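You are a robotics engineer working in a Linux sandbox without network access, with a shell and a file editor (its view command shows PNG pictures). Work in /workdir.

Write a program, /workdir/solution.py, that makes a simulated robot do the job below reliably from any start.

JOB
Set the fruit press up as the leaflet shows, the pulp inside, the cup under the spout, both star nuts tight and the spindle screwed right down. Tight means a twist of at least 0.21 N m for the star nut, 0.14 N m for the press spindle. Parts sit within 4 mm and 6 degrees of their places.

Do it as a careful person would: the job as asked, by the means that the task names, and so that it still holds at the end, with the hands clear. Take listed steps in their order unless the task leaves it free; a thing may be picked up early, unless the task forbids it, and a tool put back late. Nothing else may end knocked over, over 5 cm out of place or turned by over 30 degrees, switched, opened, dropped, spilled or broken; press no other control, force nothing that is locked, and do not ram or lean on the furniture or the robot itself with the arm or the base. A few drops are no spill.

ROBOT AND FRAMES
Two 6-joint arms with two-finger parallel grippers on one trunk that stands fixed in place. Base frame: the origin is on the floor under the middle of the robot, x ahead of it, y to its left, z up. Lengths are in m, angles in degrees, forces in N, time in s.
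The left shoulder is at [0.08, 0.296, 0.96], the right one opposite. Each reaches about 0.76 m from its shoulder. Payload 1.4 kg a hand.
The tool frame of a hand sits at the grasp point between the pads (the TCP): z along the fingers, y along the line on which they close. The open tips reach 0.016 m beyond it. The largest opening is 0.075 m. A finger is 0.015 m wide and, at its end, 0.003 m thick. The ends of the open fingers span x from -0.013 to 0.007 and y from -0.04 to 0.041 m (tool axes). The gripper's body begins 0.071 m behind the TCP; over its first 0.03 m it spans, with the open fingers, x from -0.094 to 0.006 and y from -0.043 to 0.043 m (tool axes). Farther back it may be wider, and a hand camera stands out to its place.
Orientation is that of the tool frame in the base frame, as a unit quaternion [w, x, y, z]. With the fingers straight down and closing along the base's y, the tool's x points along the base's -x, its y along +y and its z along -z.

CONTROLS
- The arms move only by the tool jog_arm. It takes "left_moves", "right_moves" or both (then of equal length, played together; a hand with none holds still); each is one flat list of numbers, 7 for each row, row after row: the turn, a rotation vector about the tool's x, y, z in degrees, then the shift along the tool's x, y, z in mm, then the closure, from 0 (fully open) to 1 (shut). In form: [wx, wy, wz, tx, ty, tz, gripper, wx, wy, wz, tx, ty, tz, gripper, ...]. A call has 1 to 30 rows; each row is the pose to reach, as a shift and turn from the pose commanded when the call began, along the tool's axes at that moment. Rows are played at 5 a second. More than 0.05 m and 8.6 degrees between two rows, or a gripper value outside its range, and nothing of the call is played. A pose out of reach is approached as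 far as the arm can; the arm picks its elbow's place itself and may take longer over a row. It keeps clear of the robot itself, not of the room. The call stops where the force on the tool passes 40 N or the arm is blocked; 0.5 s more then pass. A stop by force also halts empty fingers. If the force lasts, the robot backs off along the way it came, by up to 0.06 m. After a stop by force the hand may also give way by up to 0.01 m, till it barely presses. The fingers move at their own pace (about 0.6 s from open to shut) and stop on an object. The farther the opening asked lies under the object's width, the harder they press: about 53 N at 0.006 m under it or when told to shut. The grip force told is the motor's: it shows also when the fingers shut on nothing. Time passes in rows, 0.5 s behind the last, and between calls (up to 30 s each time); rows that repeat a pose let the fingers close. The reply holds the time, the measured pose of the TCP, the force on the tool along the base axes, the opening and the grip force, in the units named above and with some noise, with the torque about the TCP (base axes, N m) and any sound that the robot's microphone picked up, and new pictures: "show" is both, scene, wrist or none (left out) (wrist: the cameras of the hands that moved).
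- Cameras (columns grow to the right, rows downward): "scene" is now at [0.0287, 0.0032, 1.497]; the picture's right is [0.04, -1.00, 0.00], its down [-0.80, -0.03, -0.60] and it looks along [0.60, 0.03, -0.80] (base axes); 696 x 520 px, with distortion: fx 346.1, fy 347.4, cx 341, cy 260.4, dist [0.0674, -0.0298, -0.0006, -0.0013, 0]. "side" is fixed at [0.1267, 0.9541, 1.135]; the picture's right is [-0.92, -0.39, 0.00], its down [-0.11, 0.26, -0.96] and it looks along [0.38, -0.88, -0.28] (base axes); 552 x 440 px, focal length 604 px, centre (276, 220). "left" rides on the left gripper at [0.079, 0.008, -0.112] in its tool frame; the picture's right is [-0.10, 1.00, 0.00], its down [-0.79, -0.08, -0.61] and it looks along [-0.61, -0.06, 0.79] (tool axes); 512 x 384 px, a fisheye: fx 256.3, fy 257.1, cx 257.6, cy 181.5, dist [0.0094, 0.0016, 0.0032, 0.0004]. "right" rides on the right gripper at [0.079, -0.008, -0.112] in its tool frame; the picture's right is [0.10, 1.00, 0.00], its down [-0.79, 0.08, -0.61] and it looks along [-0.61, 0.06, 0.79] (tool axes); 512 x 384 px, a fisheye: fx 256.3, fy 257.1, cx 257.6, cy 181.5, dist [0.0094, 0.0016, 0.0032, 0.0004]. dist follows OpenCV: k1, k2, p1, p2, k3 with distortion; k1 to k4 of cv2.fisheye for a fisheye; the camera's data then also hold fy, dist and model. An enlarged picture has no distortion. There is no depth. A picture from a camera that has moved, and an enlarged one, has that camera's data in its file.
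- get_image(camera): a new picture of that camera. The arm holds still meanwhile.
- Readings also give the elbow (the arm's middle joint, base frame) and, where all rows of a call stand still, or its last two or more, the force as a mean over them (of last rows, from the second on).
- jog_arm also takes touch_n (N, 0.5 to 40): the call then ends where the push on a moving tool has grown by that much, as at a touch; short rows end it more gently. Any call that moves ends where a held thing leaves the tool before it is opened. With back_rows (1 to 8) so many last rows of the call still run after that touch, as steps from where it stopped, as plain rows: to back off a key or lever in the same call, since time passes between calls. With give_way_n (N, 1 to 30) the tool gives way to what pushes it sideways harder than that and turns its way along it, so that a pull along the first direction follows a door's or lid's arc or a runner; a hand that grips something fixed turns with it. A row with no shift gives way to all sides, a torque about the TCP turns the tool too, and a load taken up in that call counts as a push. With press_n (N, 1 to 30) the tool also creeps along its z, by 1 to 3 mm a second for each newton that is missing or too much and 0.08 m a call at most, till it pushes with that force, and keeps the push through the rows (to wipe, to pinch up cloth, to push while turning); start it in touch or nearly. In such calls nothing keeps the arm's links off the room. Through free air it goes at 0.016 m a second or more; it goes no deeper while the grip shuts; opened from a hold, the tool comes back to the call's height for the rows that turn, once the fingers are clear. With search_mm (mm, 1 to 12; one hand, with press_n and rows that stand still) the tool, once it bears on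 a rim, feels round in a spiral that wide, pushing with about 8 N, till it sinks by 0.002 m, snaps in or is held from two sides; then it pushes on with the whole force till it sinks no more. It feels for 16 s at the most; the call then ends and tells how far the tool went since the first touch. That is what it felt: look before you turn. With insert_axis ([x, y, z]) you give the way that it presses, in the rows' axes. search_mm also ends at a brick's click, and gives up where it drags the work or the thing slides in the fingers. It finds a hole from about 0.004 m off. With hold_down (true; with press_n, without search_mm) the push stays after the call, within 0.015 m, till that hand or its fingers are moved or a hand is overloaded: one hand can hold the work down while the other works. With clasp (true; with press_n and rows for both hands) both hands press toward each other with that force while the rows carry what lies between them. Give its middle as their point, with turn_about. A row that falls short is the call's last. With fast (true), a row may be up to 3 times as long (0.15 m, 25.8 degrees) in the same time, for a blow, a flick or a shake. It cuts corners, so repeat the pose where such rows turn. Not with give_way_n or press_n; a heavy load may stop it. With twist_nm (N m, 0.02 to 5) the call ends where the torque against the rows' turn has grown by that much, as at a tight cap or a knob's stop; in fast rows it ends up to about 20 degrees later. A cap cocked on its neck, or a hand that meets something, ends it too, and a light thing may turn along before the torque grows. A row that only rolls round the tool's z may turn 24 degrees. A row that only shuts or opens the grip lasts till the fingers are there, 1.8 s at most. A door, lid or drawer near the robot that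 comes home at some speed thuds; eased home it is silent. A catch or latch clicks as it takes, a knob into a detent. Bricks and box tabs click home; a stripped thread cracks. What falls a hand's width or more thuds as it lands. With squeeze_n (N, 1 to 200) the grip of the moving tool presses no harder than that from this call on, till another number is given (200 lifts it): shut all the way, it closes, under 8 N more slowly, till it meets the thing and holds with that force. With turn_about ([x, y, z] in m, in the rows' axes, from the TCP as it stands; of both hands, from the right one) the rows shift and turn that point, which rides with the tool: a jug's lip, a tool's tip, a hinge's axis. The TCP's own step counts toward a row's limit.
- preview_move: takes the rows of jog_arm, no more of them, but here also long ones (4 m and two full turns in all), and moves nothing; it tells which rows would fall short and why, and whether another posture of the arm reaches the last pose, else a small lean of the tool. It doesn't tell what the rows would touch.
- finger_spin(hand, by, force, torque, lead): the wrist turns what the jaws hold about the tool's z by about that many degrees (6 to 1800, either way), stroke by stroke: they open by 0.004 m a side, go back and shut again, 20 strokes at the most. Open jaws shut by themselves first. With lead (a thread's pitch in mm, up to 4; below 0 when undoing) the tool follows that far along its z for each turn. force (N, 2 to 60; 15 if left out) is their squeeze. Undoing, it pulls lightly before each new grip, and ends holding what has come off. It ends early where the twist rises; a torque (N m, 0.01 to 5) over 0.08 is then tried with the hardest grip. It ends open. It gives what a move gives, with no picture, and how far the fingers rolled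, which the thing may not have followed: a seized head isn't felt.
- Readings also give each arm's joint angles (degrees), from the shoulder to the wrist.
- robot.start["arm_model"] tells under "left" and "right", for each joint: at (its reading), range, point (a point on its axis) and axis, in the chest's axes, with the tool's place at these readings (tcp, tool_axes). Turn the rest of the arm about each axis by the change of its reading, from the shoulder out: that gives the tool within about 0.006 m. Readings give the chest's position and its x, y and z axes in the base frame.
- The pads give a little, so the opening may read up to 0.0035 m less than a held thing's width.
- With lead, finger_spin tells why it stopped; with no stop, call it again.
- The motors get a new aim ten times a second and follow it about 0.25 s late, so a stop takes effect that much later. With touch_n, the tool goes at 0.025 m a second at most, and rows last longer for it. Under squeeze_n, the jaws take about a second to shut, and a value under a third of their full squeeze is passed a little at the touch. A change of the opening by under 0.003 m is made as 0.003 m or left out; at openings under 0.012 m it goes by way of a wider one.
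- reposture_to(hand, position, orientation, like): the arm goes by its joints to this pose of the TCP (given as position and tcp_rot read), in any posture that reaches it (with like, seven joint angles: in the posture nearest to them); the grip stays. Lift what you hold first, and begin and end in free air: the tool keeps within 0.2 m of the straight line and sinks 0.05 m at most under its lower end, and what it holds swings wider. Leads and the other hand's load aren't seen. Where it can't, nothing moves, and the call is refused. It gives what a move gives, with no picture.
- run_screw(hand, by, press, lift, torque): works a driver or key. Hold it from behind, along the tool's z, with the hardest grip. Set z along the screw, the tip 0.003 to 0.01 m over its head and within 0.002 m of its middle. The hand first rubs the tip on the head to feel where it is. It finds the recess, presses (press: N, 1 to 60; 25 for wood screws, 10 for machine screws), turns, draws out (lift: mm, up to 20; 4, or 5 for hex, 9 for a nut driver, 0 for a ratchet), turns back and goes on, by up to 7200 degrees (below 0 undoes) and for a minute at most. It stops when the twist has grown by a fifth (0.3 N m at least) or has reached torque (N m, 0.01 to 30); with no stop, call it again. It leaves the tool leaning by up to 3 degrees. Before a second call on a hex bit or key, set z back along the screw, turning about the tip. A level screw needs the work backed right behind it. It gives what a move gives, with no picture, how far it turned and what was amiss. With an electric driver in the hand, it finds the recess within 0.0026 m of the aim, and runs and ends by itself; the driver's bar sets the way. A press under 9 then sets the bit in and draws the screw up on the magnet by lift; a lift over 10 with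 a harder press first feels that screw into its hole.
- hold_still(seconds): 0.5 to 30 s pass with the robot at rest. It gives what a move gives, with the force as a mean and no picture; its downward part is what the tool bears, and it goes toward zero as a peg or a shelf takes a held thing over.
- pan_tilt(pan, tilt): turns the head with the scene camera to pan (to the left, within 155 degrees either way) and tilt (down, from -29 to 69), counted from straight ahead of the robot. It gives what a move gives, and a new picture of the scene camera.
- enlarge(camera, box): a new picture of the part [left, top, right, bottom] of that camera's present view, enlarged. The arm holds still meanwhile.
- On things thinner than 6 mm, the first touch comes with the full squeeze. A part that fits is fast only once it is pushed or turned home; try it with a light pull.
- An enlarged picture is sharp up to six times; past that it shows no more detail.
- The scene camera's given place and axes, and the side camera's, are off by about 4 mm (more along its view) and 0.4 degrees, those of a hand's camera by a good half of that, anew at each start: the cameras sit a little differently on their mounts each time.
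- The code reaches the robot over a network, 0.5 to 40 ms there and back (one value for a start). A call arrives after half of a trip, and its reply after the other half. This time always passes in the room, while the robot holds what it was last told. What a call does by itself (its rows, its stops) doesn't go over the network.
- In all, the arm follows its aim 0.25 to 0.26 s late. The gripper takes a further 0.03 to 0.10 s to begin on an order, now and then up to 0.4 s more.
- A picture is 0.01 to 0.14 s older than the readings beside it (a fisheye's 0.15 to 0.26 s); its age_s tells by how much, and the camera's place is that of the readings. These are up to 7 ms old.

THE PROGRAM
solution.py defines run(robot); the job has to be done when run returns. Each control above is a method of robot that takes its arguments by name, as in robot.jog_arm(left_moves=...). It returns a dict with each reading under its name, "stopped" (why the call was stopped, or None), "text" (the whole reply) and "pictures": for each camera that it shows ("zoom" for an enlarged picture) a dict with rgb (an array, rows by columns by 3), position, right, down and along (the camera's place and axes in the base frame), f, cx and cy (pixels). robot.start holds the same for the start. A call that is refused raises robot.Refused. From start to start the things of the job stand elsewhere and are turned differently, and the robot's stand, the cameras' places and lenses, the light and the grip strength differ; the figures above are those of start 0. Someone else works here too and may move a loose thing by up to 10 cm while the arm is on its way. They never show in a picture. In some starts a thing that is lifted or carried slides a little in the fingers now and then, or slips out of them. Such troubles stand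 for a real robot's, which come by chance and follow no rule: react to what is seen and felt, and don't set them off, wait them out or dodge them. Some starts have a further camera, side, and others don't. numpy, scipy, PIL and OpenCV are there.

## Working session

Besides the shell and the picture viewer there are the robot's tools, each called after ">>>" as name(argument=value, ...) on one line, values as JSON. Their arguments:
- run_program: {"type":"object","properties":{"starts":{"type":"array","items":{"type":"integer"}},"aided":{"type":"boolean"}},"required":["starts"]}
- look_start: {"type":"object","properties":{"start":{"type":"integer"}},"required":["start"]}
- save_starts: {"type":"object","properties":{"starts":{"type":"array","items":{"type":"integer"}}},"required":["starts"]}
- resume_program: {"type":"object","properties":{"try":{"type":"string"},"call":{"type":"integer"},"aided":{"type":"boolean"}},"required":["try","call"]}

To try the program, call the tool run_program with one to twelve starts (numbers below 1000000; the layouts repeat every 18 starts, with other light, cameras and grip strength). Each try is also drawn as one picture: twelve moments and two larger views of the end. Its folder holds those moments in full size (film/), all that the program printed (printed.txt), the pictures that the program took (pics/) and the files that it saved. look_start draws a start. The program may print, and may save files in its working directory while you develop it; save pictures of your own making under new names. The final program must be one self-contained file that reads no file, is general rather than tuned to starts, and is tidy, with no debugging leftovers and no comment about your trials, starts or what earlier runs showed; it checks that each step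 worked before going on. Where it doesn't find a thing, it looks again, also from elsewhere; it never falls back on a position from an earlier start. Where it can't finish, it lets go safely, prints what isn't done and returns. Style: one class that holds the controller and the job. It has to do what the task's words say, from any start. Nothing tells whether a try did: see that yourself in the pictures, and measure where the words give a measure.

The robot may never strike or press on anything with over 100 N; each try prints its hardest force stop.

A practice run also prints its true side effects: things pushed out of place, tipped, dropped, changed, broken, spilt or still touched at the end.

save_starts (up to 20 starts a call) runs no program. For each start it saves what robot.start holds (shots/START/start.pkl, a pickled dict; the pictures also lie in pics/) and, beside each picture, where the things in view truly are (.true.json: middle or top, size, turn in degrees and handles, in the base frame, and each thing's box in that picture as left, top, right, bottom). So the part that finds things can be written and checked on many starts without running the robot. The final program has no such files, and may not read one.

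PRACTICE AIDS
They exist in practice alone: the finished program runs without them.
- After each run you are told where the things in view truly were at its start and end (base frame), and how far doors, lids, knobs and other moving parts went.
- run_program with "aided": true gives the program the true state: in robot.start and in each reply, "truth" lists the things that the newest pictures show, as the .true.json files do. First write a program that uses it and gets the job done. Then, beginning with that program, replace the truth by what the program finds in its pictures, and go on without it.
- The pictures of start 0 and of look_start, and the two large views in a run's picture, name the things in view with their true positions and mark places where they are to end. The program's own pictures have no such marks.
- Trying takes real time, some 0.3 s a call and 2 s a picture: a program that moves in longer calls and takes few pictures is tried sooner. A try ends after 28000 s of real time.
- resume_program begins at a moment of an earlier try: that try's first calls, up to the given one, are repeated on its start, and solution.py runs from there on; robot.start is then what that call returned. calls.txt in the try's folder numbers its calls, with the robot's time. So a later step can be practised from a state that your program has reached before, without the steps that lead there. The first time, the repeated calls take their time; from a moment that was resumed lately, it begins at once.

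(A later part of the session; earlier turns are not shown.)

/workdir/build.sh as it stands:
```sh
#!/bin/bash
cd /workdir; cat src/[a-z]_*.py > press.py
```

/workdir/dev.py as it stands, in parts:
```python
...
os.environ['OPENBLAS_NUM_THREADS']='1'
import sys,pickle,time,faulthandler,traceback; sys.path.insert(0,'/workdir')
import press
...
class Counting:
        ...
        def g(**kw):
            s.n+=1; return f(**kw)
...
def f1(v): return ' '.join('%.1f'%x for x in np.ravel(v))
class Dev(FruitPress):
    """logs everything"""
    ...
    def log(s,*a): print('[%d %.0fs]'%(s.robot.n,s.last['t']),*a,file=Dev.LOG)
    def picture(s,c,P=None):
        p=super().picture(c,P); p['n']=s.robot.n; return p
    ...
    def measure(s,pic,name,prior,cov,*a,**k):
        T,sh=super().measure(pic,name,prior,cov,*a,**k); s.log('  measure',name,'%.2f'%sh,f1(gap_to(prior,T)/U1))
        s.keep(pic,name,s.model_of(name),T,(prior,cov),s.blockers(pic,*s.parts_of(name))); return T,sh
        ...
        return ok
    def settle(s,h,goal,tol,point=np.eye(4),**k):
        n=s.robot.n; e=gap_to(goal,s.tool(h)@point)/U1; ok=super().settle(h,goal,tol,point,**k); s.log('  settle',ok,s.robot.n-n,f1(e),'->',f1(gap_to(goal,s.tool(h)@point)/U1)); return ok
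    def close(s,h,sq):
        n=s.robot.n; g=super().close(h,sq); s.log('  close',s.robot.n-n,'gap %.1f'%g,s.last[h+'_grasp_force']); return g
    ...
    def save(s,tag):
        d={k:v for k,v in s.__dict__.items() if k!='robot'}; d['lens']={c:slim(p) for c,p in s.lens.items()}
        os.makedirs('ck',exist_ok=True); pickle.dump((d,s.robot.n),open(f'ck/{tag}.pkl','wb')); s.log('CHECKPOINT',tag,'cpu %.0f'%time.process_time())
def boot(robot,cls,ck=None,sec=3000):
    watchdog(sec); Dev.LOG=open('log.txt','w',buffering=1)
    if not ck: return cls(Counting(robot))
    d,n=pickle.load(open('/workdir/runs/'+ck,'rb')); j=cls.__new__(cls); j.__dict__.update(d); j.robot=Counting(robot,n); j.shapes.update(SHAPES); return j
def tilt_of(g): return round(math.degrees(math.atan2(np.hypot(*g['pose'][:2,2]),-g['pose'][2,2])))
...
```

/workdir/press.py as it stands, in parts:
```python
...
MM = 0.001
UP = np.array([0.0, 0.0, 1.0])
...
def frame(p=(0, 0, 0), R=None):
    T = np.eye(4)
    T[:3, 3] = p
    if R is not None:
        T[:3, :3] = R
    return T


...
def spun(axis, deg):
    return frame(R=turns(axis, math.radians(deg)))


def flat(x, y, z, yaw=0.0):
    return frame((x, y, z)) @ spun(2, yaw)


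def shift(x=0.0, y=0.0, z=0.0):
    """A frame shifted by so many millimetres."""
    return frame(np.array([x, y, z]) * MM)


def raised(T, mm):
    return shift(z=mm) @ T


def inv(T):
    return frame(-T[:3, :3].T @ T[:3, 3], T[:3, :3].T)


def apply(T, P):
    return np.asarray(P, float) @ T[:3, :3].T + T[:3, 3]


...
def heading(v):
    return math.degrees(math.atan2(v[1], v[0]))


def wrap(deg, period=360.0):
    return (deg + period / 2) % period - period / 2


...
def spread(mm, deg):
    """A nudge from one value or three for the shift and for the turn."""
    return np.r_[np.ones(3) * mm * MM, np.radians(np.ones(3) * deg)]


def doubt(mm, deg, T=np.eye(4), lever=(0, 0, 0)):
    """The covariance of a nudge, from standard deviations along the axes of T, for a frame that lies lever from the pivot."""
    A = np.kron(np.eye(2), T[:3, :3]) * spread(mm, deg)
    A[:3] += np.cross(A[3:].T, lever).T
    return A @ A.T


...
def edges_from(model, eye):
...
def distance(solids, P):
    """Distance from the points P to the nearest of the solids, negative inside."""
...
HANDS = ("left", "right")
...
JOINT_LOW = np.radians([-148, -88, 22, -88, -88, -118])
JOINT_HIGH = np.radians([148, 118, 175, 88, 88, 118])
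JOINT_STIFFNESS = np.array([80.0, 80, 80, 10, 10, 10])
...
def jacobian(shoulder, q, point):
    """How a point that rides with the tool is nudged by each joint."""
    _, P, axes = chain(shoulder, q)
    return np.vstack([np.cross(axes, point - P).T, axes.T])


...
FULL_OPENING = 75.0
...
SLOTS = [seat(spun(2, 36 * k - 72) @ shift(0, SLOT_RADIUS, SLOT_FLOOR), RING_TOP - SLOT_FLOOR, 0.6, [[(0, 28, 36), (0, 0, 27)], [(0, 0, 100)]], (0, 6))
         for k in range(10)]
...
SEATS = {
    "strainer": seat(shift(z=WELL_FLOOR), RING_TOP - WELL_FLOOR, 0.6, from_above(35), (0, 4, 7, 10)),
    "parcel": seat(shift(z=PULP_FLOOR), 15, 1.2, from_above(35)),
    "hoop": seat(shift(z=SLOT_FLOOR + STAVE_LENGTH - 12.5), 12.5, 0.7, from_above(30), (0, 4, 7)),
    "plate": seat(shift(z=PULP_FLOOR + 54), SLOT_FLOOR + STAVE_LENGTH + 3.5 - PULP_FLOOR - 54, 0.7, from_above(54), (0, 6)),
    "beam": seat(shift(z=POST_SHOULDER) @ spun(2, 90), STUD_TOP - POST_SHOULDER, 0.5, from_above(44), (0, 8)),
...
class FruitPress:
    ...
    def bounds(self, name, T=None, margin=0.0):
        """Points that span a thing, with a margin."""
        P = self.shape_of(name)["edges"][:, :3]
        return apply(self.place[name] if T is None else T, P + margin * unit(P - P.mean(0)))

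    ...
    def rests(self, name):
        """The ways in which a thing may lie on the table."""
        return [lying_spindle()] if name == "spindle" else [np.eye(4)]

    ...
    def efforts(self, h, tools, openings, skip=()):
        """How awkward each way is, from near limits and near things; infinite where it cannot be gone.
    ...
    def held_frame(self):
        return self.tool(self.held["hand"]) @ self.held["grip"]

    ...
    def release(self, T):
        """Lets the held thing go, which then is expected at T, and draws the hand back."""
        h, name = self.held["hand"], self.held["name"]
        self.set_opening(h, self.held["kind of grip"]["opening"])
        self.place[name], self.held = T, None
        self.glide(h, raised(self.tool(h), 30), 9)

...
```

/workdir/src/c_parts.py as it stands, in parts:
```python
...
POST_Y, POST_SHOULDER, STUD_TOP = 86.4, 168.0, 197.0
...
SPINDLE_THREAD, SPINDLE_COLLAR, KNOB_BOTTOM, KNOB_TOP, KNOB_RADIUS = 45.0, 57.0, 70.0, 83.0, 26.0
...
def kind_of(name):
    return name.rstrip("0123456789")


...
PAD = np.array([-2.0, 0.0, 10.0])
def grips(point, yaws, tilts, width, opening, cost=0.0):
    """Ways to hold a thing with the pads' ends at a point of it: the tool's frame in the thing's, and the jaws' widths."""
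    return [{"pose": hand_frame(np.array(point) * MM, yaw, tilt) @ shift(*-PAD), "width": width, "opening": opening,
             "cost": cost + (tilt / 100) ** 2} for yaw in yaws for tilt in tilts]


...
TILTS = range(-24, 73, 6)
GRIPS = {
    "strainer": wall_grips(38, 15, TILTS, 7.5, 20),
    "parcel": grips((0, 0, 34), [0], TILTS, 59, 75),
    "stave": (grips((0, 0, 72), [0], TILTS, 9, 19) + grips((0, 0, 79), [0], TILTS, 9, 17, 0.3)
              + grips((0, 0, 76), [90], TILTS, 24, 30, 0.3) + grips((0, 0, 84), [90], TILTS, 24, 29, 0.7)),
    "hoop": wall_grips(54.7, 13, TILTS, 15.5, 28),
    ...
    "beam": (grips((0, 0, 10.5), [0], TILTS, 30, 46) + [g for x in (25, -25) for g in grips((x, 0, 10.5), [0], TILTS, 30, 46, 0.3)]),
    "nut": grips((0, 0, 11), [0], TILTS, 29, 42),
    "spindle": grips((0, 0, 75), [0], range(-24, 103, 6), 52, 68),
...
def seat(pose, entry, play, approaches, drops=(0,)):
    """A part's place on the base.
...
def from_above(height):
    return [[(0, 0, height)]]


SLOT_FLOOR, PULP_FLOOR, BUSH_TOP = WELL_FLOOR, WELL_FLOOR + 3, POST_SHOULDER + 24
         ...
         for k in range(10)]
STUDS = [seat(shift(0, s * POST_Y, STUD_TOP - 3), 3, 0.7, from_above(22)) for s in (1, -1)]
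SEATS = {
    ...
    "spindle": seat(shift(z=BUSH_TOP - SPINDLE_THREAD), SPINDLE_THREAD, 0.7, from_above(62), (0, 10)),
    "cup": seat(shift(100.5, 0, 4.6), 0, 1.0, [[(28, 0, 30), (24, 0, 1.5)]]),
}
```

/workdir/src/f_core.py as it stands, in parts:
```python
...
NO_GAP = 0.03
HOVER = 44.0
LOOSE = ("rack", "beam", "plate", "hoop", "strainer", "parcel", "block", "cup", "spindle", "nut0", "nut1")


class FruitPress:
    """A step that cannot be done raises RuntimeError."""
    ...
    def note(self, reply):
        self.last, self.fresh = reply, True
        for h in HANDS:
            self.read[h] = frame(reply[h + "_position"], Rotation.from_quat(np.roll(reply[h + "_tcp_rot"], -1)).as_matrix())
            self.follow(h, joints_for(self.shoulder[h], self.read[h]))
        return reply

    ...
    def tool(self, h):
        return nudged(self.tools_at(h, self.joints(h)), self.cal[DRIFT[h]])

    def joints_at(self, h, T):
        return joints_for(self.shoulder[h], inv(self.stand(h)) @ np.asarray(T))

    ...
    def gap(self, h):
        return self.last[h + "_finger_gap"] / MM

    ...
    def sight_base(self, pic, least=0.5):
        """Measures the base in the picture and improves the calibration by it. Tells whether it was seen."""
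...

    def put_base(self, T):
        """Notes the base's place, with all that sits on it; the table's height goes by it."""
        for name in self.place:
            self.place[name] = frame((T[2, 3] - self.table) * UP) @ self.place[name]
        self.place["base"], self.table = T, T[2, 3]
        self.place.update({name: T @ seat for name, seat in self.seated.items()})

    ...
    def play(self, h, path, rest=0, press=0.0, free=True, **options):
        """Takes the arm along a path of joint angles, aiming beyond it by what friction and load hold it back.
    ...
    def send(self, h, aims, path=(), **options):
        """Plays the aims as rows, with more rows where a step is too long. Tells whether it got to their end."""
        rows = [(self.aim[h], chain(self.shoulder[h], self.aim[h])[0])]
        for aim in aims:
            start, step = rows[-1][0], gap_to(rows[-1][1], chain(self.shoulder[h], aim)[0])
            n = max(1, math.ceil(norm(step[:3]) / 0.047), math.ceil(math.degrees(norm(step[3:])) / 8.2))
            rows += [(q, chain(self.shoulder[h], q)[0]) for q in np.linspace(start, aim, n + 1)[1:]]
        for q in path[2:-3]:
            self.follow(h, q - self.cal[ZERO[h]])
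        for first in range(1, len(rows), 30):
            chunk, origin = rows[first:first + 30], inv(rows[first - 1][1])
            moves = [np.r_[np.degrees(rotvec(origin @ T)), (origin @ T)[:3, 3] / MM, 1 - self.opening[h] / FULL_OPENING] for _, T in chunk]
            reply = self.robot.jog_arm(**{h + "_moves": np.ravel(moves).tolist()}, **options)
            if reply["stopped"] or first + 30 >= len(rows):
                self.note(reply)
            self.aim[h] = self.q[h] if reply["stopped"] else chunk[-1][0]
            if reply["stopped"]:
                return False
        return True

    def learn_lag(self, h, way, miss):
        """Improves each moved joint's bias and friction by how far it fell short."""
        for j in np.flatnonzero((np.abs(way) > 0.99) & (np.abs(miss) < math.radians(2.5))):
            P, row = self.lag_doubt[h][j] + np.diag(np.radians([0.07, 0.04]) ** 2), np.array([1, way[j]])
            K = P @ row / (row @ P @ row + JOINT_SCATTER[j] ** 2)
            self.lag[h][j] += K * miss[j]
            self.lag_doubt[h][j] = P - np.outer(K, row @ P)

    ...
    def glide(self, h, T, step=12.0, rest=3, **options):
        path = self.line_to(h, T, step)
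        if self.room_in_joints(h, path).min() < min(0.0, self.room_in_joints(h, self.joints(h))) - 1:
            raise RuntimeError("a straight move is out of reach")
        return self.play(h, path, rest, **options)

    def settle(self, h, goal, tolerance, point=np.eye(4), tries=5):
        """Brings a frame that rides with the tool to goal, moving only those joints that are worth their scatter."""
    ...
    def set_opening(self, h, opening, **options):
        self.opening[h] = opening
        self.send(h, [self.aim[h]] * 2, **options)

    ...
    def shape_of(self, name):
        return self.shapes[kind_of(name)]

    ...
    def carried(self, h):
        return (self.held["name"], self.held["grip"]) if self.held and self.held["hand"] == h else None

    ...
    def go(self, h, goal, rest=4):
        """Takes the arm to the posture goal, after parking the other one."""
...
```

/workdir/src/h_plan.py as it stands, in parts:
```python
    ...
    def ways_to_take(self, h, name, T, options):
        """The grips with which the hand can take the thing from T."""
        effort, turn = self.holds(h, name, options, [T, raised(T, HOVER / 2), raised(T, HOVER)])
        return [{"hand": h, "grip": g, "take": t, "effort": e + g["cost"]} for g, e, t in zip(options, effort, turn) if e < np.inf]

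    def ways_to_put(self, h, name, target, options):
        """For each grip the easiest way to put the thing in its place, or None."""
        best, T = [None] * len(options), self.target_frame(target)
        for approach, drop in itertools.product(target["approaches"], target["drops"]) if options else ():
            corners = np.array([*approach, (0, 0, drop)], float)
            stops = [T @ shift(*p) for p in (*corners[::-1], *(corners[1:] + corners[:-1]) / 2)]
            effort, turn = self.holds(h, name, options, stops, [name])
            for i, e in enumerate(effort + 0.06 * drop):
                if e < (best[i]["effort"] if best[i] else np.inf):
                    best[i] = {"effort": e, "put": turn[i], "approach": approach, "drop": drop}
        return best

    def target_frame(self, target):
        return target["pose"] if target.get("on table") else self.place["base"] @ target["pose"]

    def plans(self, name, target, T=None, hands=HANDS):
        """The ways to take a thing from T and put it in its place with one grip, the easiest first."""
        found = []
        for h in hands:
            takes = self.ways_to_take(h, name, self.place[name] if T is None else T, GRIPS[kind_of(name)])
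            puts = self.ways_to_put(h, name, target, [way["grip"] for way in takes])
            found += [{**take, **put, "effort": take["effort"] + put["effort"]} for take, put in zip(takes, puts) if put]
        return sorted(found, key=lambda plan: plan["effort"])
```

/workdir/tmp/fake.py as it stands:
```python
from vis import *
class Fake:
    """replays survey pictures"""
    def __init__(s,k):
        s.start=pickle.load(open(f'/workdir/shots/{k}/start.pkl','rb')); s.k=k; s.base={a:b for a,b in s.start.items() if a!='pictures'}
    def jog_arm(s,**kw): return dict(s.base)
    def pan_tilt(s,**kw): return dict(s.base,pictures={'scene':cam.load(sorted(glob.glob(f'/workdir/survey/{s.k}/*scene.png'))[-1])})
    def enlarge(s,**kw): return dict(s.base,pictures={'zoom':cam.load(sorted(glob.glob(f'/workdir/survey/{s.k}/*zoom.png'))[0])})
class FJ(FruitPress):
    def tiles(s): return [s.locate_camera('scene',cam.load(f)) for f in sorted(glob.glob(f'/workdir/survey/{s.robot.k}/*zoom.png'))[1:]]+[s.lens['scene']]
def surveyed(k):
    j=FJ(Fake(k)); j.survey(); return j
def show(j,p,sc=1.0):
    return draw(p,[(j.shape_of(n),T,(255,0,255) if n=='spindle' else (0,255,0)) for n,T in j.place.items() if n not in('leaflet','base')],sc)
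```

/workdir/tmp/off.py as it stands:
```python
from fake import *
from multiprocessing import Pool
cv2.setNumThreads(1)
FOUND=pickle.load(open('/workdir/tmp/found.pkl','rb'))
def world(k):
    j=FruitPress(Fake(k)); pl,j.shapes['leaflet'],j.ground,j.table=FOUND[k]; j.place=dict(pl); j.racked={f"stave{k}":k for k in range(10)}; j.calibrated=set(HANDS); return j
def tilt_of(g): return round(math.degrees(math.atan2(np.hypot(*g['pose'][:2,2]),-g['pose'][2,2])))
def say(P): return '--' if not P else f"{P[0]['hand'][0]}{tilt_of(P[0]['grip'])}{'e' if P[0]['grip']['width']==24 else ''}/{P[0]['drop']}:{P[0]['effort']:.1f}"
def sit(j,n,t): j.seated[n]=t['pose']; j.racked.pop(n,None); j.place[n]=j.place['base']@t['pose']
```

```bash
cd /workdir
python3 - <<'E'
import re
def sub(path,a,b,count=1):
    s=open(path).read(); assert a in s,(path,a); open(path,'w').write(s.replace(a,b,count))
# parts
sub('src/c_parts.py','"nut": grips((0, 0, 11), [0], TILTS, 29, 42),','"nut": grips((0, 0, 12.5), [0], TILTS, 29, 45),')
sub('src/c_parts.py','STUDS = [seat(shift(0, s * POST_Y, STUD_TOP - 3), 3, 0.7, from_above(22)) for s in (1, -1)]','STUDS = [seat(shift(0, s * POST_Y, STUD_TOP - 6), 6, 0.7, from_above(25)) for s in (1, -1)]')
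sub('src/c_parts.py','''    "cup": seat(shift(100.5, 0, 4.6), 0, 1.0, [[(28, 0, 30), (24, 0, 1.5)]]),
}
''','''    "cup": seat(shift(100.5, 0, 4.6), 0, 1.0, [[(28, 0, 30), (24, 0, 1.5)]]),
}
# The height at which a screwed part is right down, its pitch, and the twist that it is given (N m).
THREADS = {"nut": (POST_SHOULDER + 16, 1.25, 0.36), "spindle": (BUSH_TOP - SPINDLE_COLLAR, 1.5, 0.27)}
''')
# core
sub('src/f_core.py','''        for aim in aims:
            start, step''','''        for aim in np.clip(aims, JOINT_LOW - 0.02, JOINT_HIGH + 0.02):
            start, step''')
sub('src/f_core.py','''            if reply["stopped"] or first + 30 >= len(rows):
                self.note(reply)
            self.aim[h] = self.q[h] if reply["stopped"] else chunk[-1][0]
            if reply["stopped"]:
                return False
        return True
''','''            if "as far as the arm can" in reply["text"] and not reply["stopped"]:
                reply = self.halt(h)
            if reply["stopped"] or first + 30 >= len(rows):
                self.note(reply)
            self.aim[h] = self.q[h] if reply["stopped"] else chunk[-1][0]
            if self.carried(h) and self.gap(h) < max(0.4 * self.held["gap"], self.held["gap"] - 12):
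                name, self.held = self.held["name"], None
                raise RuntimeError(f"the {name} slipped out of the fingers")
            if reply["stopped"]:
                return False
        return True

    def halt(self, h):
        """After a row fell short: brings about a stop, at which the commanded pose becomes the measured one."""
        for z in (-4, 4, -8, 8):
            reply = self.robot.jog_arm(**{h + "_moves": [0, 0, 0, 0, 0, z, 1 - self.opening[h] / FULL_OPENING]}, touch_n=0.5)
            if reply["stopped"]:
                break
        return dict(reply, stopped="out of reach")
''')
E
cat > src/j_screw.py <<'E'

    # ------------------------------------------------------------ screwing

    def sweep(self, name):
        """The hand and grip that can turn a seated thing farthest, and the turns at which their stroke begins and ends."""
        yaws, best = np.arange(360, 0, -7.5), (-np.inf,)
        turnings = np.array([spun(2, a) for a in yaws])
        top = self.place[name]
        stops = np.array([top, raised(top, THREADS[kind_of(name)][0] - self.seated[name][2, 3] / MM), raised(top, 22)])
        for h, grip in itertools.product(HANDS, GRIPS[kind_of(name)][4:15]):
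            tools, openings = stops[None] @ turnings[:, None] @ grip["pose"], np.full(len(yaws), grip["opening"])
            free = np.tile(self.efforts(h, tools[:, :2], openings, [name]) < 1.3, 2)
            entries = np.tile(self.efforts(h, tools[:, 2:], openings, [name]), 2)
            for first in np.flatnonzero(free[:len(yaws)]):
                n = min(np.argmin(free[first:]), 25)
                entry = np.argmin(entries[first:first + n])
                if n > 4 and entries[first + entry] < 2:
                    best = max(best, (n - 12 * grip["cost"], h, grip, yaws[first] - 7.5 * np.array([0, entry, n - 1])), key=lambda b: b[0])
        if len(best) == 1:
            raise RuntimeError(f"the {name} cannot be reached for turning")
        return best[1:]

    def twist(self, h, name):
        """The torque about a thing's axis with which the motors turn it clockwise, their friction included."""
        lever = self.tool(h)[:3, 3] - self.place[name][:3, 3]
        return self.last[h + "_ft_torque"][2] + np.cross(lever, self.last[h + "_force"])[2]

    def sink(self, name, z):
        """Notes the height of a screwed part."""
        self.seated[name] = frame((*self.seated[name][:2, 3], max(z, THREADS[kind_of(name)][0]) * MM))
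        self.put_base(self.place["base"])

    def sight_screw(self, h, name):
        """Measures the press anew and gives the height of the screwed part, if it is seen."""
        self.loosen_base()
        pic = self.picture(h, self.bounds(name, margin=0.05))
        if not self.sight_base(pic):
            raise RuntimeError("the press is not where it was")
        T, share = self.measure(pic, name, self.place[name], doubt((0.3, 0.3, 2), 0.5))
        return (T[2, 3] - self.table) / MM if share > 0.4 else None

    def screw(self, name):
        """Runs a nut or the spindle down, stroke by stroke with a light grip, and then tightens it."""
        end, pitch, torque = THREADS[kind_of(name)]
        h, grip, (first, entry, last) = self.sweep(name)

        def tool_at(yaw):
            return self.place[name] @ spun(2, yaw) @ grip["pose"]

        def swing(to, lead=0.0, rest=3, **options):
            start = entry + wrap(heading((inv(self.place[name]) @ self.tool(h))[:3, 1]) - 90 - entry)
            steps = np.linspace(0, 1, math.ceil(abs(to - start) / 7.5) + 1)[1:]
            tools = [raised(tool_at(start + (to - start) * t), -lead * t) for t in steps]
            return self.play(h, self.joints_at(h, tools), rest, **options)

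        def grasp(squeeze):
            if not -5 < self.close(h, squeeze) - grip["width"] < 1.5:
                raise RuntimeError(f"the fingers missed the {name}")

        def tighten():
            swing(first)
            swing(first - 12)
            friction, yaw = max(0.1, self.twist(h, name)), first - 12
            grasp(40)
            while yaw > max(last, first - 90) and self.twist(h, name) - friction < torque:
                yaw -= float(np.clip((torque + friction - self.twist(h, name)) / 0.12, 0.8, 3))
                self.play(h, [self.joints_at(h, tool_at(yaw))], 2, free=False)
            tight = self.twist(h, name) - friction >= torque
            swing(yaw + 4, rest=1, free=False)
            self.set_opening(h, grip["opening"])
            return tight

        self.opening[h] = grip["opening"]
        self.go(h, self.joints_at(h, raised(tool_at(entry), 22)))
        self.sight_screw(h, name)
        self.glide(h, tool_at(entry), 6, rest=0)
        for stroke in range(math.ceil(16 * 360 / (first - last))):
            swing(first)
            if stroke % 4 == 3:
                seen = self.sight_screw(h, name)
                self.sink(name, self.seated[name][2, 3] / MM if seen is None else (seen + self.seated[name][2, 3] / MM) / 2)
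            self.settle(h, tool_at(first) @ shift(*PAD), spread((3, 3, 1.8), 3), shift(*PAD), 2)
            grasp(12)
            lead = pitch * (first - last) / 360
            free = swing(last, lead, 1, free=False, press=1.0, twist_nm=0.1)
            self.set_opening(h, grip["opening"])
            self.sink(name, self.seated[name][2, 3] / MM - lead * free)
            if not free and tighten():
                break
        else:
            raise RuntimeError(f"the {name} does not get tight")
        swing(entry)
        self.glide(h, raised(tool_at(entry), 22), 7)
        seen = self.sight_screw(h, name)
        if seen is not None and seen > end + 3:
            raise RuntimeError(f"the {name} is stuck before it is right down")
        self.sink(name, end)
E
python3 - <<'E'
def sub(path,a,b,count=1):
    s=open(path).read(); assert a in s,(path,a); open(path,'w').write(s.replace(a,b,count))
sub('/workdir/src/f_core.py','''    def put_base(self, T):''','''    def loosen_base(self, mm=0.2, deg=0.1):
        """Allows for the base having been pushed by about so much."""
        self.cal_doubt[BASE, BASE] += spread((mm, mm, 0), (0, 0, deg)) ** 2

    def put_base(self, T):''')
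E
./build.sh
cat >> dev.py <<'E'
def _twist(s,h,name):
    M=FruitPress.twist(s,h,name)
    if getattr(s,'_tn',0)!=s.robot.n: s._tn=s.robot.n; s.log('  twist %.2f'%M,'yaw %.1f'%heading((inv(s.place[name])@s.tool(h))[:3,1]),'off',f1(apply(inv(s.place[name])@s.tool(h),PAD*MM)*1e3),'gap %.1f'%s.gap(h))
    return M
Dev.twist=_twist
def _ss(s,h,name):
    z=FruitPress.sight_screw(s,h,name); s.log('  screw seen',z,'counted %.1f'%(s.seated[name][2,3]/MM)); return z
Dev.sight_screw=_ss
def _sw(s,name):
    r=FruitPress.sweep(s,name); s.log('sweep',name,r[0],tilt_of(r[1]),r[2]); return r
Dev.sweep=_sw
E
cat > solution.py <<'E'
import sys; sys.path.insert(0,'/workdir')
from dev import *
def run(robot):
    j=boot(robot,Dev,'014_start4/ck/nut_on.pkl',1200); h='left'; n='nut0'
    j.play(h,[j.joints_at(h,raised(j.tool(h),-2))],3,free=False); j.release(j.held_frame()); j.seated[n]=STUDS[0]['pose']; j.put_base(j.place['base'])
    j.screw(n); j.save('tight')
    h,g,(first,entry,last)=j.sweep(n)
    def T(y): return j.place[n]@spun(2,y)@g['pose']
    j.glide(h,T(entry),6); j.play(h,j.joints_at(h,[T(entry-4),T(entry-8)]),3); j.twist(h,n); j.close(h,60)
    for y in np.arange(entry-9,entry-40,-1.5):
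        j.play(h,[j.joints_at(h,T(y))],2,free=False); M=j.twist(h,n)
        if M>1.15 or 'crack' in j.last['text']: j.log(j.last['text'][-200:]); break
    j.set_opening(h,45); j.glide(h,raised(j.tool(h),15))
E
```

```text
(no output)
```

>>> resume_program(try="014_start4", call=92)

```text
start 4: the program crashed; ended at 219 s after 7 calls; force stops 0; side effects: none; picture: runs/017_start4/film.png
truly, at the start (base frame, m): press base middle [0.378, 0.113, 0.838], turned -91.0 degrees; oak stave middle [0.314, 0.413, 0.791], turned -97.0 degrees; oak stave middle [0.309, 0.377, 0.791], turned -97.0 degrees; oak stave middle [0.305, 0.341, 0.791], turned -97.0 degrees; oak stave middle [0.301, 0.306, 0.791], turned -97.0 degrees; oak stave middle [0.296, 0.27, 0.791], turned -97.0 degrees; oak stave middle [0.365, 0.406, 0.791], turned -97.0 degrees; oak stave middle [0.361, 0.371, 0.791], turned -97.0 degrees; oak stave middle [0.357, 0.335, 0.791], turned -97.0 degrees; oak stave middle [0.352, 0.299, 0.791], turned -97.0 degrees; oak stave middle [0.348, 0.264, 0.791], turned -97.0 degrees; strainer dish middle [0.33, -0.325, 0.749], turned -179.0 degrees; apple pulp parcel middle [0.552, 0.138, 0.767], turned -56.0 degrees; top hoop middle [0.522, -0.142, 0.748], turned -75.0 degrees; pressing plate middle [0.35, -0.091, 0.757], turned -106.0 degrees; cross beam middle [0.235, -0.151, 0.752], turned -91.0 degrees
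truly, at the end (base frame, m): press base middle [0.378, 0.113, 0.838], turned -91.0 degrees; oak stave middle [0.314, 0.413, 0.791], turned -97.0 degrees; oak stave middle [0.309, 0.377, 0.791], turned -97.0 degrees; oak stave middle [0.305, 0.341, 0.791], turned -97.0 degrees; oak stave middle [0.301, 0.306, 0.791], turned -97.0 degrees; oak stave middle [0.296, 0.27, 0.791], turned -97.0 degrees; oak stave middle [0.365, 0.406, 0.791], turned -97.0 degrees; oak stave middle [0.361, 0.371, 0.791], turned -97.0 degrees; oak stave middle [0.357, 0.335, 0.791], turned -97.0 degrees; oak stave middle [0.352, 0.299, 0.791], turned -97.0 degrees; oak stave middle [0.348, 0.264, 0.791], turned -97.0 degrees; strainer dish middle [0.328, -0.326, 0.749], turned 179.0 degrees; apple pulp parcel middle [0.408, 0.111, 0.819], turned -178.0 degrees; top hoop middle [0.522, -0.142, 0.748], turned -75.0 degrees; pressing plate middle [0.35, -0.091, 0.757], turned -106.0 degrees; cross beam middle [0.407, 0.113, 0.92], turned -91.0 degrees
Traceback (most recent call last):
  File "solution.py", line 6, in run
    j.screw(n); j.save('tight')
    ~~~~~~~^^^
  File "/workdir/press.py", line 1527, in screw
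    self.settle(h, tool_at(first) @ shift(*PAD), spread((3, 3, 1.8), 3), shift(*PAD), 2)
    ~~~~~~~~~~~^^^^^^^^^^^^^^^^^^^^^^^^^^^^^^^^^^^^^^^^^^^^^^^^^^^^^^^^^^^^^^^^^^^^^^^^^
TypeError: Dev.settle() takes from 4 to 5 positional arguments but 6 were given
```

```bash
cd /workdir; grep -v "close 1" runs/017_start4/log.txt | cut -c1-200; cat runs/017_start4/printed.txt | tail
```

```text
[95 208s]   glide 0.0 0.0 30.0 err 0.5 -0.5 1.7 -0.1 -0.4 -0.1 F -2.1 -0.8 -5.0 
[95 208s] sweep nut0 left 12 [225.  142.5  60. ]
[97 213s]   base left True share 0.82 moved -0.1 -0.4 -0.2 -0.0 -0.0 0.0 | base 0.1 0.0 0.0 0.0
[97 213s]   measure nut0 0.56 0.0 -0.0 0.3 0.0 -0.0 0.0
[97 213s]   screw seen 191.29953033336656 counted 191.0
  File "<frozen runpy>", line 88, in _run_code
  File "solution.py", line 6, in run
    j.screw(n); j.save('tight')
    ~~~~~~~^^^
  File "/workdir/press.py", line 1527, in screw
    self.settle(h, tool_at(first) @ shift(*PAD), spread((3, 3, 1.8), 3), shift(*PAD), 2)
    ~~~~~~~~~~~^^^^^^^^^^^^^^^^^^^^^^^^^^^^^^^^^^^^^^^^^^^^^^^^^^^^^^^^^^^^^^^^^^^^^^^^^
TypeError: Dev.settle() takes from 4 to 5 positional arguments but 6 were given
```

```bash
cd /workdir && sed -i 's/def settle(s,h,goal,tol,point=np.eye(4),\*\*k):/def settle(s,h,goal,tol,point=np.eye(4),*a,**k):/; s/ok=super().settle(h,goal,tol,point,\*\*k); s.log/ok=super().settle(h,goal,tol,point,*a,**k); s.robot.n>n and s.log/' dev.py && grep -n "settle" dev.py | cut -c1-150
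```

```text
43:    def settle(s,h,goal,tol,point=np.eye(4),*a,**k):
44:        n=s.robot.n; e=gap_to(goal,s.tool(h)@point)/U1; ok=super().settle(h,goal,tol,point,*a,**k); s.robot.n>n and s.log('  settle',ok,s.robot.n-n
```

>>> resume_program(try="014_start4", call=92)

```text
start 4: the program ran to its end; ended at 511 s after 107 calls; force stops 0; side effects: none; picture: runs/018_start4/film.png
truly, at the start (base frame, m): press base middle [0.378, 0.113, 0.838], turned -91.0 degrees; oak stave middle [0.314, 0.413, 0.791], turned -97.0 degrees; oak stave middle [0.309, 0.377, 0.791], turned -97.0 degrees; oak stave middle [0.305, 0.341, 0.791], turned -97.0 degrees; oak stave middle [0.301, 0.306, 0.791], turned -97.0 degrees; oak stave middle [0.296, 0.27, 0.791], turned -97.0 degrees; oak stave middle [0.365, 0.406, 0.791], turned -97.0 degrees; oak stave middle [0.361, 0.371, 0.791], turned -97.0 degrees; oak stave middle [0.357, 0.335, 0.791], turned -97.0 degrees; oak stave middle [0.352, 0.299, 0.791], turned -97.0 degrees; oak stave middle [0.348, 0.264, 0.791], turned -97.0 degrees; strainer dish middle [0.33, -0.325, 0.749], turned -179.0 degrees; apple pulp parcel middle [0.552, 0.138, 0.767], turned -56.0 degrees; top hoop middle [0.522, -0.142, 0.748], turned -75.0 degrees; pressing plate middle [0.35, -0.091, 0.757], turned -106.0 degrees; cross beam middle [0.235, -0.151, 0.752], turned -91.0 degrees
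truly, at the end (base frame, m): press base middle [0.378, 0.113, 0.838], turned -92.0 degrees; oak stave middle [0.314, 0.413, 0.791], turned -97.0 degrees; oak stave middle [0.309, 0.377, 0.791], turned -97.0 degrees; oak stave middle [0.305, 0.341, 0.791], turned -97.0 degrees; oak stave middle [0.301, 0.306, 0.791], turned -97.0 degrees; oak stave middle [0.296, 0.27, 0.791], turned -97.0 degrees; oak stave middle [0.365, 0.406, 0.791], turned -97.0 degrees; oak stave middle [0.361, 0.371, 0.791], turned -97.0 degrees; oak stave middle [0.357, 0.335, 0.791], turned -97.0 degrees; oak stave middle [0.352, 0.299, 0.791], turned -97.0 degrees; oak stave middle [0.348, 0.264, 0.791], turned -97.0 degrees; strainer dish middle [0.328, -0.326, 0.749], turned 179.0 degrees; apple pulp parcel middle [0.408, 0.111, 0.819], turned -178.0 degrees; top hoop middle [0.522, -0.142, 0.748], turned -75.0 degrees; pressing plate middle [0.35, -0.091, 0.757], turned -106.0 degrees; cross beam middle [0.407, 0.112, 0.92], turned -92.0 degrees
```

```bash
cd /workdir; grep -v "close 1" runs/018_start4/log.txt | cut -c1-200; cat runs/018_start4/printed.txt | tail
```

```text
[95 208s]   glide 0.0 0.0 30.0 err 0.7 -0.5 1.6 -0.1 -0.4 -0.1 F -2.2 -0.8 -5.0 
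[95 208s] sweep nut0 left 12 [225.  142.5  60. ]
[97 213s]   base left True share 0.83 moved -0.0 -0.6 -0.2 -0.0 -0.0 0.0 | base 0.1 0.0 0.1 0.0
[97 213s]   measure nut0 0.61 0.0 -0.0 0.5 0.0 -0.0 0.0
[97 213s]   screw seen 191.4755774836242 counted 191.0
[112 272s]   base left True share 0.85 moved 0.2 0.4 0.1 0.0 -0.0 0.0 | base 0.0 0.0 -0.0 0.0
[112 272s]   measure nut0 0.51 0.0 -0.0 0.1 0.1 -0.0 -0.0
[112 272s]   screw seen 189.40946814278968 counted 189.3
[129 344s]   base left True share 0.84 moved 0.1 0.3 0.1 0.0 -0.0 0.0 | base 0.0 0.1 -0.0 -0.0
[129 344s]   measure nut0 0.67 -0.1 -0.1 -2.6 0.0 -0.0 0.0
[129 344s]   screw seen 184.41132166839103 counted 187.1
[146 414s]   base left True share 0.84 moved -0.1 0.4 0.1 0.0 0.0 0.0 | base -0.0 0.1 -0.0 0.0
[146 414s]   measure nut0 0.60 0.2 -0.1 0.5 0.1 0.1 -0.0
[146 414s]   screw seen 184.52989798095064 counted 184.0
[156 454s]   !! stopped in row 8 (left hand): the torque grew by the amount asked; the commanded pose is now the measured one []
[159 462s]   twist 0.10 yaw -53.5 off 1.8 0.1 12.7 gap 44.7
[160 464s]   twist 0.11 yaw -53.6 off 1.1 1.0 12.2 gap 28.8
[161 465s]   twist 0.21 yaw -55.1 off 0.9 1.3 12.2 gap 28.8
[162 466s]   twist 0.27 yaw -56.9 off 0.5 0.9 12.3 gap 28.8
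[163 467s]   twist 0.33 yaw -58.3 off 0.6 1.2 12.7 gap 28.8
[164 468s]   twist 0.37 yaw -59.6 off 0.9 1.4 12.4 gap 28.8
[165 469s]   twist 0.46 yaw -60.3 off 0.9 1.3 12.4 gap 28.8
[166 470s]   twist 0.45 yaw -61.0 off 0.7 1.1 12.0 gap 28.8
[167 471s]   twist 0.36 yaw -62.1 off 0.8 1.4 12.3 gap 28.8
[168 472s]   twist 0.50 yaw -62.4 off 0.7 1.3 12.4 gap 28.8
[172 480s]   glide -0.0 3.8 21.3 err -1.4 -3.0 0.5 -0.9 0.1 3.2 F -10.3 7.3 -5.1 
[173 480s]   base left True share 0.86 moved -0.4 -0.9 -0.1 -0.1 -0.0 0.0 | base -0.1 -0.3 -0.0 -0.0
[173 480s]   measure nut0 0.70 0.0 0.0 -0.4 -0.1 -0.0 0.0
[173 480s]   screw seen 183.5994444506197 counted 184.0
[173 480s] CHECKPOINT tight cpu 3
[173 480s] sweep nut0 left 12 [232.5 142.5  52.5]
[174 482s]   glide 1.1 2.4 -22.4 err 0.4 -2.8 1.8 -0.7 0.1 3.4 F 6.1 -5.6 2.8 
[175 484s]   twist 0.13 yaw -132.2 off 0.2 1.5 12.7 gap 44.7
[177 486s]   twist 0.20 yaw -132.6 off -0.1 1.0 12.1 gap 28.8
[178 487s]   twist 0.36 yaw -132.9 off 0.1 0.9 12.3 gap 28.8
[179 488s]   twist 0.35 yaw -134.4 off 0.4 0.6 11.6 gap 28.6
[180 490s]   twist 0.33 yaw -136.2 off 0.4 0.5 11.9 gap 28.6
[181 491s]   twist 0.27 yaw -138.2 off 0.7 0.5 12.2 gap 28.3
[182 492s]   twist 0.27 yaw -139.8 off 0.4 -0.1 12.3 gap 28.1
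[183 493s]   twist 0.33 yaw -141.1 off 0.4 -0.2 12.2 gap 28.1
[184 494s]   twist 0.31 yaw -142.6 off 0.5 0.1 12.4 gap 28.1
[185 495s]   twist 0.38 yaw -143.6 off 0.4 0.1 12.6 gap 27.9
[186 496s]   twist 0.40 yaw -144.6 off 0.6 0.1 12.8 gap 27.9
[187 497s]   twist 0.42 yaw -145.9 off 0.6 0.0 12.8 gap 27.9
[188 498s]   twist 0.46 yaw -147.1 off 0.6 -0.1 12.8 gap 27.9
[189 500s]   twist 0.51 yaw -148.7 off 0.5 -0.2 12.9 gap 27.9
[190 501s]   twist 0.53 yaw -150.0 off 0.4 -0.3 12.8 gap 27.9
[191 502s]   twist 0.55 yaw -151.2 off 0.7 -0.2 12.3 gap 27.9
[192 503s]   twist 0.60 yaw -152.8 off 0.4 -0.1 12.7 gap 27.9
[193 504s]   twist 0.61 yaw -154.1 off 0.3 -0.2 12.7 gap 27.9
[194 505s]   twist 0.63 yaw -155.4 off 0.4 0.1 12.7 gap 27.9
[195 506s]   twist 0.61 yaw -156.5 off 0.5 0.0 12.8 gap 27.9
[196 507s]   twist 0.65 yaw -158.1 off 0.4 -0.1 12.8 gap 28.1
[197 508s]   twist 0.73 yaw -159.3 off 0.5 -0.1 13.0 gap 28.1
[199 511s]   glide 0.0 0.0 15.0 err -1.3 -1.4 0.5 -0.5 0.1 2.6 F -8.5 8.4 -5.5 
```

```bash
cd /workdir
cat > tmp/ed.py <<'E'
def sub(path,a,b,count=1):
    path='/workdir/src/'+path if '/' not in path else path
    s=open(path).read(); assert a in s,(path,a); open(path,'w').write(s.replace(a,b,count))
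def cut(path,a,b,new):
    path='/workdir/src/'+path if '/' not in path else path
    s=open(path).read(); i=s.index(a); k=s.index(b,i) if b else len(s); open(path,'w').write(s[:i]+new+s[k:])
E
PYTHONDONTWRITEBYTECODE=1 python3 - <<'E'
import sys; sys.path.insert(0,'/workdir/tmp')
from ed import *
cut('f_core.py','''            if "as far as the arm can" in''','''    def learn_lag''','''            self.aim[h] = chunk[-1][0]
            stopped = bool(reply["stopped"]) or "as far as the arm can" in reply["text"]
            if stopped or first + 30 >= len(rows):
                self.note(reply)
            if stopped:
                self.find_aim(h)
            if self.carried(h) and self.gap(h) < max(0.4 * self.held["gap"], self.held["gap"] - 12):
                name, self.held = self.held["name"], None
                raise RuntimeError(f"the {name} slipped out of the fingers")
            if stopped:
                return False
        return True

    def find_aim(self, h):
        """After a stop, reckons from the motors' torque what pose they now aim at."""
        reply = self.note(self.robot.hold_still(seconds=0.6))
        J = jacobian(self.shoulder[h], self.q[h], self.read[h][:3, 3])
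        self.aim[h] = self.q[h] - J.T @ np.r_[reply[h + "_force"], reply[h + "_ft_torque"]] / JOINT_STIFFNESS

''')
sub('j_screw.py','grasp(12)','grasp(18)')
sub('j_screw.py','grasp(40)','grasp(60)')
cut('h_plan.py','    def plans(',None,'''    def plans(self, name, target):
        """The ways to take a thing and put it in its place with one grip, the easiest first."""
        found = []
        for h in HANDS:
            takes = self.ways_to_take(h, name, self.place[name], GRIPS[kind_of(name)])
            puts = self.ways_to_put(h, name, target, [way["grip"] for way in takes])
            found += [{**take, **put, "effort": take["effort"] + put["effort"]} for take, put in zip(takes, puts) if put]
        return sorted(found, key=lambda plan: plan["effort"])

    def free_slots(self):
        return [slot for slot in SLOTS if not any(np.allclose(slot["pose"], T) for T in self.seated.values())]

    def spots(self, name):
        """Places where a thing can be set down for a while."""
        if kind_of(name) == "stave":
            yield from self.free_slots()
            return
        model = self.shape_of(name)
        ground = self.ground[(self.ground[:, 0] > 0.24) & (self.ground[:, 0] < 0.5) & (np.abs(self.ground[:, 1]) < 0.45)]
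        for p in self.random.permutation(ground)[:1500]:
            T = flat(p[0], p[1], self.table, self.random.uniform(0, 360)) @ self.rests(name)[0]
            P = apply(T, edges_from(model, UP + [1, 0, 0])[:, :3])
            if all(distance(self.shape_of(n)["solids"], apply(inv(B), P)).min() > 0.025 for n, B in self.place.items() if n != name):
                yield dict(seat(T, 0, 2.5, from_above(HOVER)), loose=True)

    def choose(self, name, target):
        """The plan for a thing's next move and where that ends: at the target, or at a spot where it is gripped anew."""
        best = [(plan["effort"], plan, target) for plan in self.plans(name, target)[:1]]
        here = self.place[name]
        for spot in itertools.islice(self.spots(name), 60):
            if best and best[0][0] < EASY:
                break
            for first in self.plans(name, spot)[:1] if spot is not target else ():
                self.place[name] = self.target_frame(spot)
                best += [((first["effort"] + then["effort"]) * 0.7 + 1.5, first, spot) for then in self.plans(name, target)[:1]]
                self.place[name] = here
            best.sort(key=lambda b: b[0])
        if not best:
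            raise RuntimeError(f"no grip takes the {name} to its place")
        return best[0][1:]

    def slot_order(self):
        """The free slots in an order that leaves room for the fingers: worked out backward, the easiest one last."""
        place, slots, order = dict(self.place), self.free_slots(), []
        takes = {h: [(id(way["grip"]), way["effort"]) for name in self.racked for way in self.ways_to_take(h, name, place[name], GRIPS["stave"])]
                 for h in HANDS}
        takes = {h: [min([3.0] + [e for key, e in takes[h] if key == id(g)]) for g in GRIPS["stave"]] for h in HANDS}
        self.place.update({f"stave{100 + k}": self.target_frame(slot) for k, slot in enumerate(slots)})

        def effort(k):
            return min([1e3] + [take + put["effort"] for h in HANDS
                                for take, put in zip(takes[h], self.ways_to_put(h, f"stave{100 + k}", slots[k], GRIPS["stave"])) if put])

        while len(order) < len(slots):
            order.append(min(set(range(len(slots))) - set(order), key=effort))
            del self.place[f"stave{100 + order[-1]}"]
        return [slots[k] for k in order[::-1]]
''')
sub('h_plan.py','target.get("on table")','target.get("loose")')
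sub('h_plan.py','stops = [T @ shift(*p) for p in','stops = [self.beside(target, p) for p in')
sub('h_plan.py','best, T = [None] * len(options), self.target_frame(target)','best = [None] * len(options)')
sub('h_plan.py','''    def plans(''','''    def beside(self, target, offset):
        """The target's frame shifted by so many millimetres: along its own axes on the press, along the room's on the table."""
        return shift(*offset) @ target["pose"] if target.get("loose") else self.target_frame(target) @ shift(*offset)

    def plans(''')
sub('f_core.py','HOVER = 44.0\n','HOVER = 44.0\nEASY = 3.5\n')
E
./build.sh
cat > tmp/t.py <<'E'
from off import *
import time
def one(k):
    t0=time.time(); j=world(k); b=j.place['base']; out=f'{k} base {b[0,3]:.2f} {b[1,3]:.2f} {heading(b[:3,0]):.0f} '
    for n in ('strainer','parcel'): sit(j,n,SEATS[n])
    order=j.slot_order(); out+=f'{time.time()-t0:.0f}s '
    for slot in order:
        idx=[i for i,s in enumerate(SLOTS) if s is slot][0]
        P=sorted([(p[0]['effort'],n,p) for n in j.racked for p in [j.plans(n,slot)] if p],key=lambda x:x[0])
        n=P[0][1] if P else list(j.racked)[0]
        try:
            plan,t=j.choose(n,slot)
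            if t is not slot: sit(j,n,t); out+=f' {idx}:[{say([plan])}>{say(j.plans(n,slot))}]'
            else: out+=f' {idx}:{say([plan])}'
        except RuntimeError: out+=f' {idx}:XXX'
        sit(j,n,slot)
    return out+f' {time.time()-t0:.0f}s'
if __name__=='__main__':
    for o in Pool(4).imap(one,range(18)): print(o)
E
nproc; cd tmp && timeout 570 python3 t.py
```

```text
2
0 base 0.54 0.05 0 20s  9:l60e/0:1.9 8:XXX 0:XXX 1:l24/6:2.5 2:l60/0:1.1 7:l60/0:1.1 4:l18/0:1.0 3:l24/0:1.1 6:l30/0:1.0 5:l24/0:1.1 58s
1 base 0.46 -0.03 89 37s  7:r54/0:1.7 2:r60/0:1.2 6:r54/0:1.0 5:r54/0:1.2 4:l36/0:1.0 3:l18/0:1.0 8:l36/0:0.9 1:l0/0:0.9 9:l24/0:0.9 0:l18/0:0.9 76s
2 base 0.51 -0.05 180 23s  5:r60e/0:1.9 4:XXX 6:[l36/0:0.8>l30/6:7.9] 3:r24/0:1.6 7:r60/0:1.1 2:r60/0:1.1 1:l42/0:0.9 0:l36/0:0.9 8:r42/0:1.4 9:l30/0:1.9 71s
3 base 0.46 -0.07 -179 31s  5:l42/0:1.6 6:l24/0:1.7 3:l48e/0:1.5 4:r30/0:1.6 7:r60/0:1.2 2:r60/0:1.2 1:l36/0:0.9 8:l6/0:1.0 9:l24/0:1.2 0:l24/0:1.1 68s
4 base 0.40 0.11 179 47s  7:r66/0:1.3 2:r66/0:1.2 3:l12/0:0.9 4:l6/0:0.9 5:l24/0:0.8 6:l18/0:0.8 8:l30/0:0.7 1:l30/0:0.7 9:l6/0:0.7 0:l18/0:0.8 87s
5 base 0.45 -0.11 179 37s  5:l42/0:1.5 6:r18/0:1.7 2:r60/0:1.1 7:r60/0:1.1 4:r30/0:1.0 3:r18/0:1.1 1:r36/0:0.9 8:r36/0:0.9 0:l30/0:0.9 9:l24/0:1.3 80s
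6 base 0.44 -0.05 -178 36s  4:r30/0:0.9 3:r18/0:1.2 5:l36/0:1.1 6:l18/0:1.1 7:r60/0:1.1 2:r60/0:1.1 1:l36/0:0.8 8:l6/0:0.8 0:l24/0:0.8 9:l18/0:0.9 71s
7 base 0.51 -0.10 -179 27s  6:r42e/0:1.8 5:XXX 4:r36/0:1.5 2:r60/0:1.1 3:r24/6:2.7 7:l60/0:1.1 1:l48/0:1.0 0:l42/0:1.0 8:r42/0:1.5 9:r30/0:2.9 71s
8 base 0.47 0.02 -179 32s  3:l42e/0:1.8 4:r36/0:1.9 7:r66/0:1.2 2:r60/0:1.1 5:l36/0:1.1 6:l18/0:1.0 1:l30/0:0.8 8:l6/0:0.7 9:l6/0:0.8 0:l18/0:0.9 65s
9 base 0.48 0.07 179 30s  3:l36e/0:1.8 4:[l6/0:0.7>r42/6:2.3] 7:r66/0:1.3 2:r72/0:1.3 5:l36/0:1.1 6:l18/0:1.0 8:l30/0:0.8 1:l30/0:0.8 9:l6/0:0.7 0:l18/0:0.8 65s
10 base 0.48 -0.05 172 27s  5:r36e/0:1.8 6:[l36/0:0.8>l30/6:7.6] 4:r42/0:1.4 3:r18/0:1.2 7:r60/0:1.1 2:r60/0:1.1 1:l36/0:0.9 8:l18/0:0.9 9:r36/0:1.2 0:l24/0:1.1 65s
11 base 0.45 -0.15 -179 31s  5:r36e/0:1.7 6:r18/0:1.1 2:r60/0:1.1 7:r60/0:1.1 4:r24/0:1.0 3:r18/0:1.0 1:r36/0:0.8 8:r30/0:0.9 0:r30/0:1.1 9:r30/0:1.5 69s
12 base 0.46 0.04 -178 32s  3:l36e/0:1.8 4:r36/0:2.1 7:r66/0:1.2 2:r60/0:1.2 5:l36/0:1.1 6:l18/0:1.0 1:l30/0:0.8 8:l6/0:0.8 9:l6/0:0.7 0:l18/0:0.8 64s
13 base 0.41 -0.14 176 41s  2:r60/0:1.1 7:r60/0:1.0 6:r18/0:1.0 5:r30/0:0.9 4:r24/0:0.9 3:r18/0:1.1 1:r36/0:0.8 8:r30/0:0.9 0:l30/0:1.0 9:l30/0:1.4 77s
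14 base 0.50 -0.10 -180 25s  6:r42e/0:1.8 5:XXX 4:r36/0:1.2 3:r18/0:1.6 7:r60/0:1.1 2:r60/0:1.1 1:r36/0:0.9 0:l42/0:1.0 8:r36/0:1.1 9:r36/0:1.9 68s
15 base 0.63 0.00 174 12s  6:r72e/0:2.3 5:XXX 4:XXX 3:XXX 0:l54/0:1.2 7:l60/0:1.7 8:r54/0:1.9 9:l42e/6:4.6 2:r66/6:2.7 1:l48/6:2.6 44s
16 base 0.54 -0.09 -179 20s  6:r60e/0:1.9 5:XXX 4:XXX 3:r24/6:2.7 7:r72/0:1.2 2:r60/0:1.2 1:l54/0:1.0 0:l48/0:1.0 8:r48/0:1.6 9:r54/6:3.3 44s
17 base 0.47 -0.06 176 24s  5:l42/0:1.8 6:l24/0:1.8 7:r60/0:1.1 2:r60/0:1.0 4:r30/0:1.1 3:r18/0:1.3 1:l36/0:0.9 0:l30/0:0.8 8:r30/0:1.0 9:l18/0:1.2 42s
```

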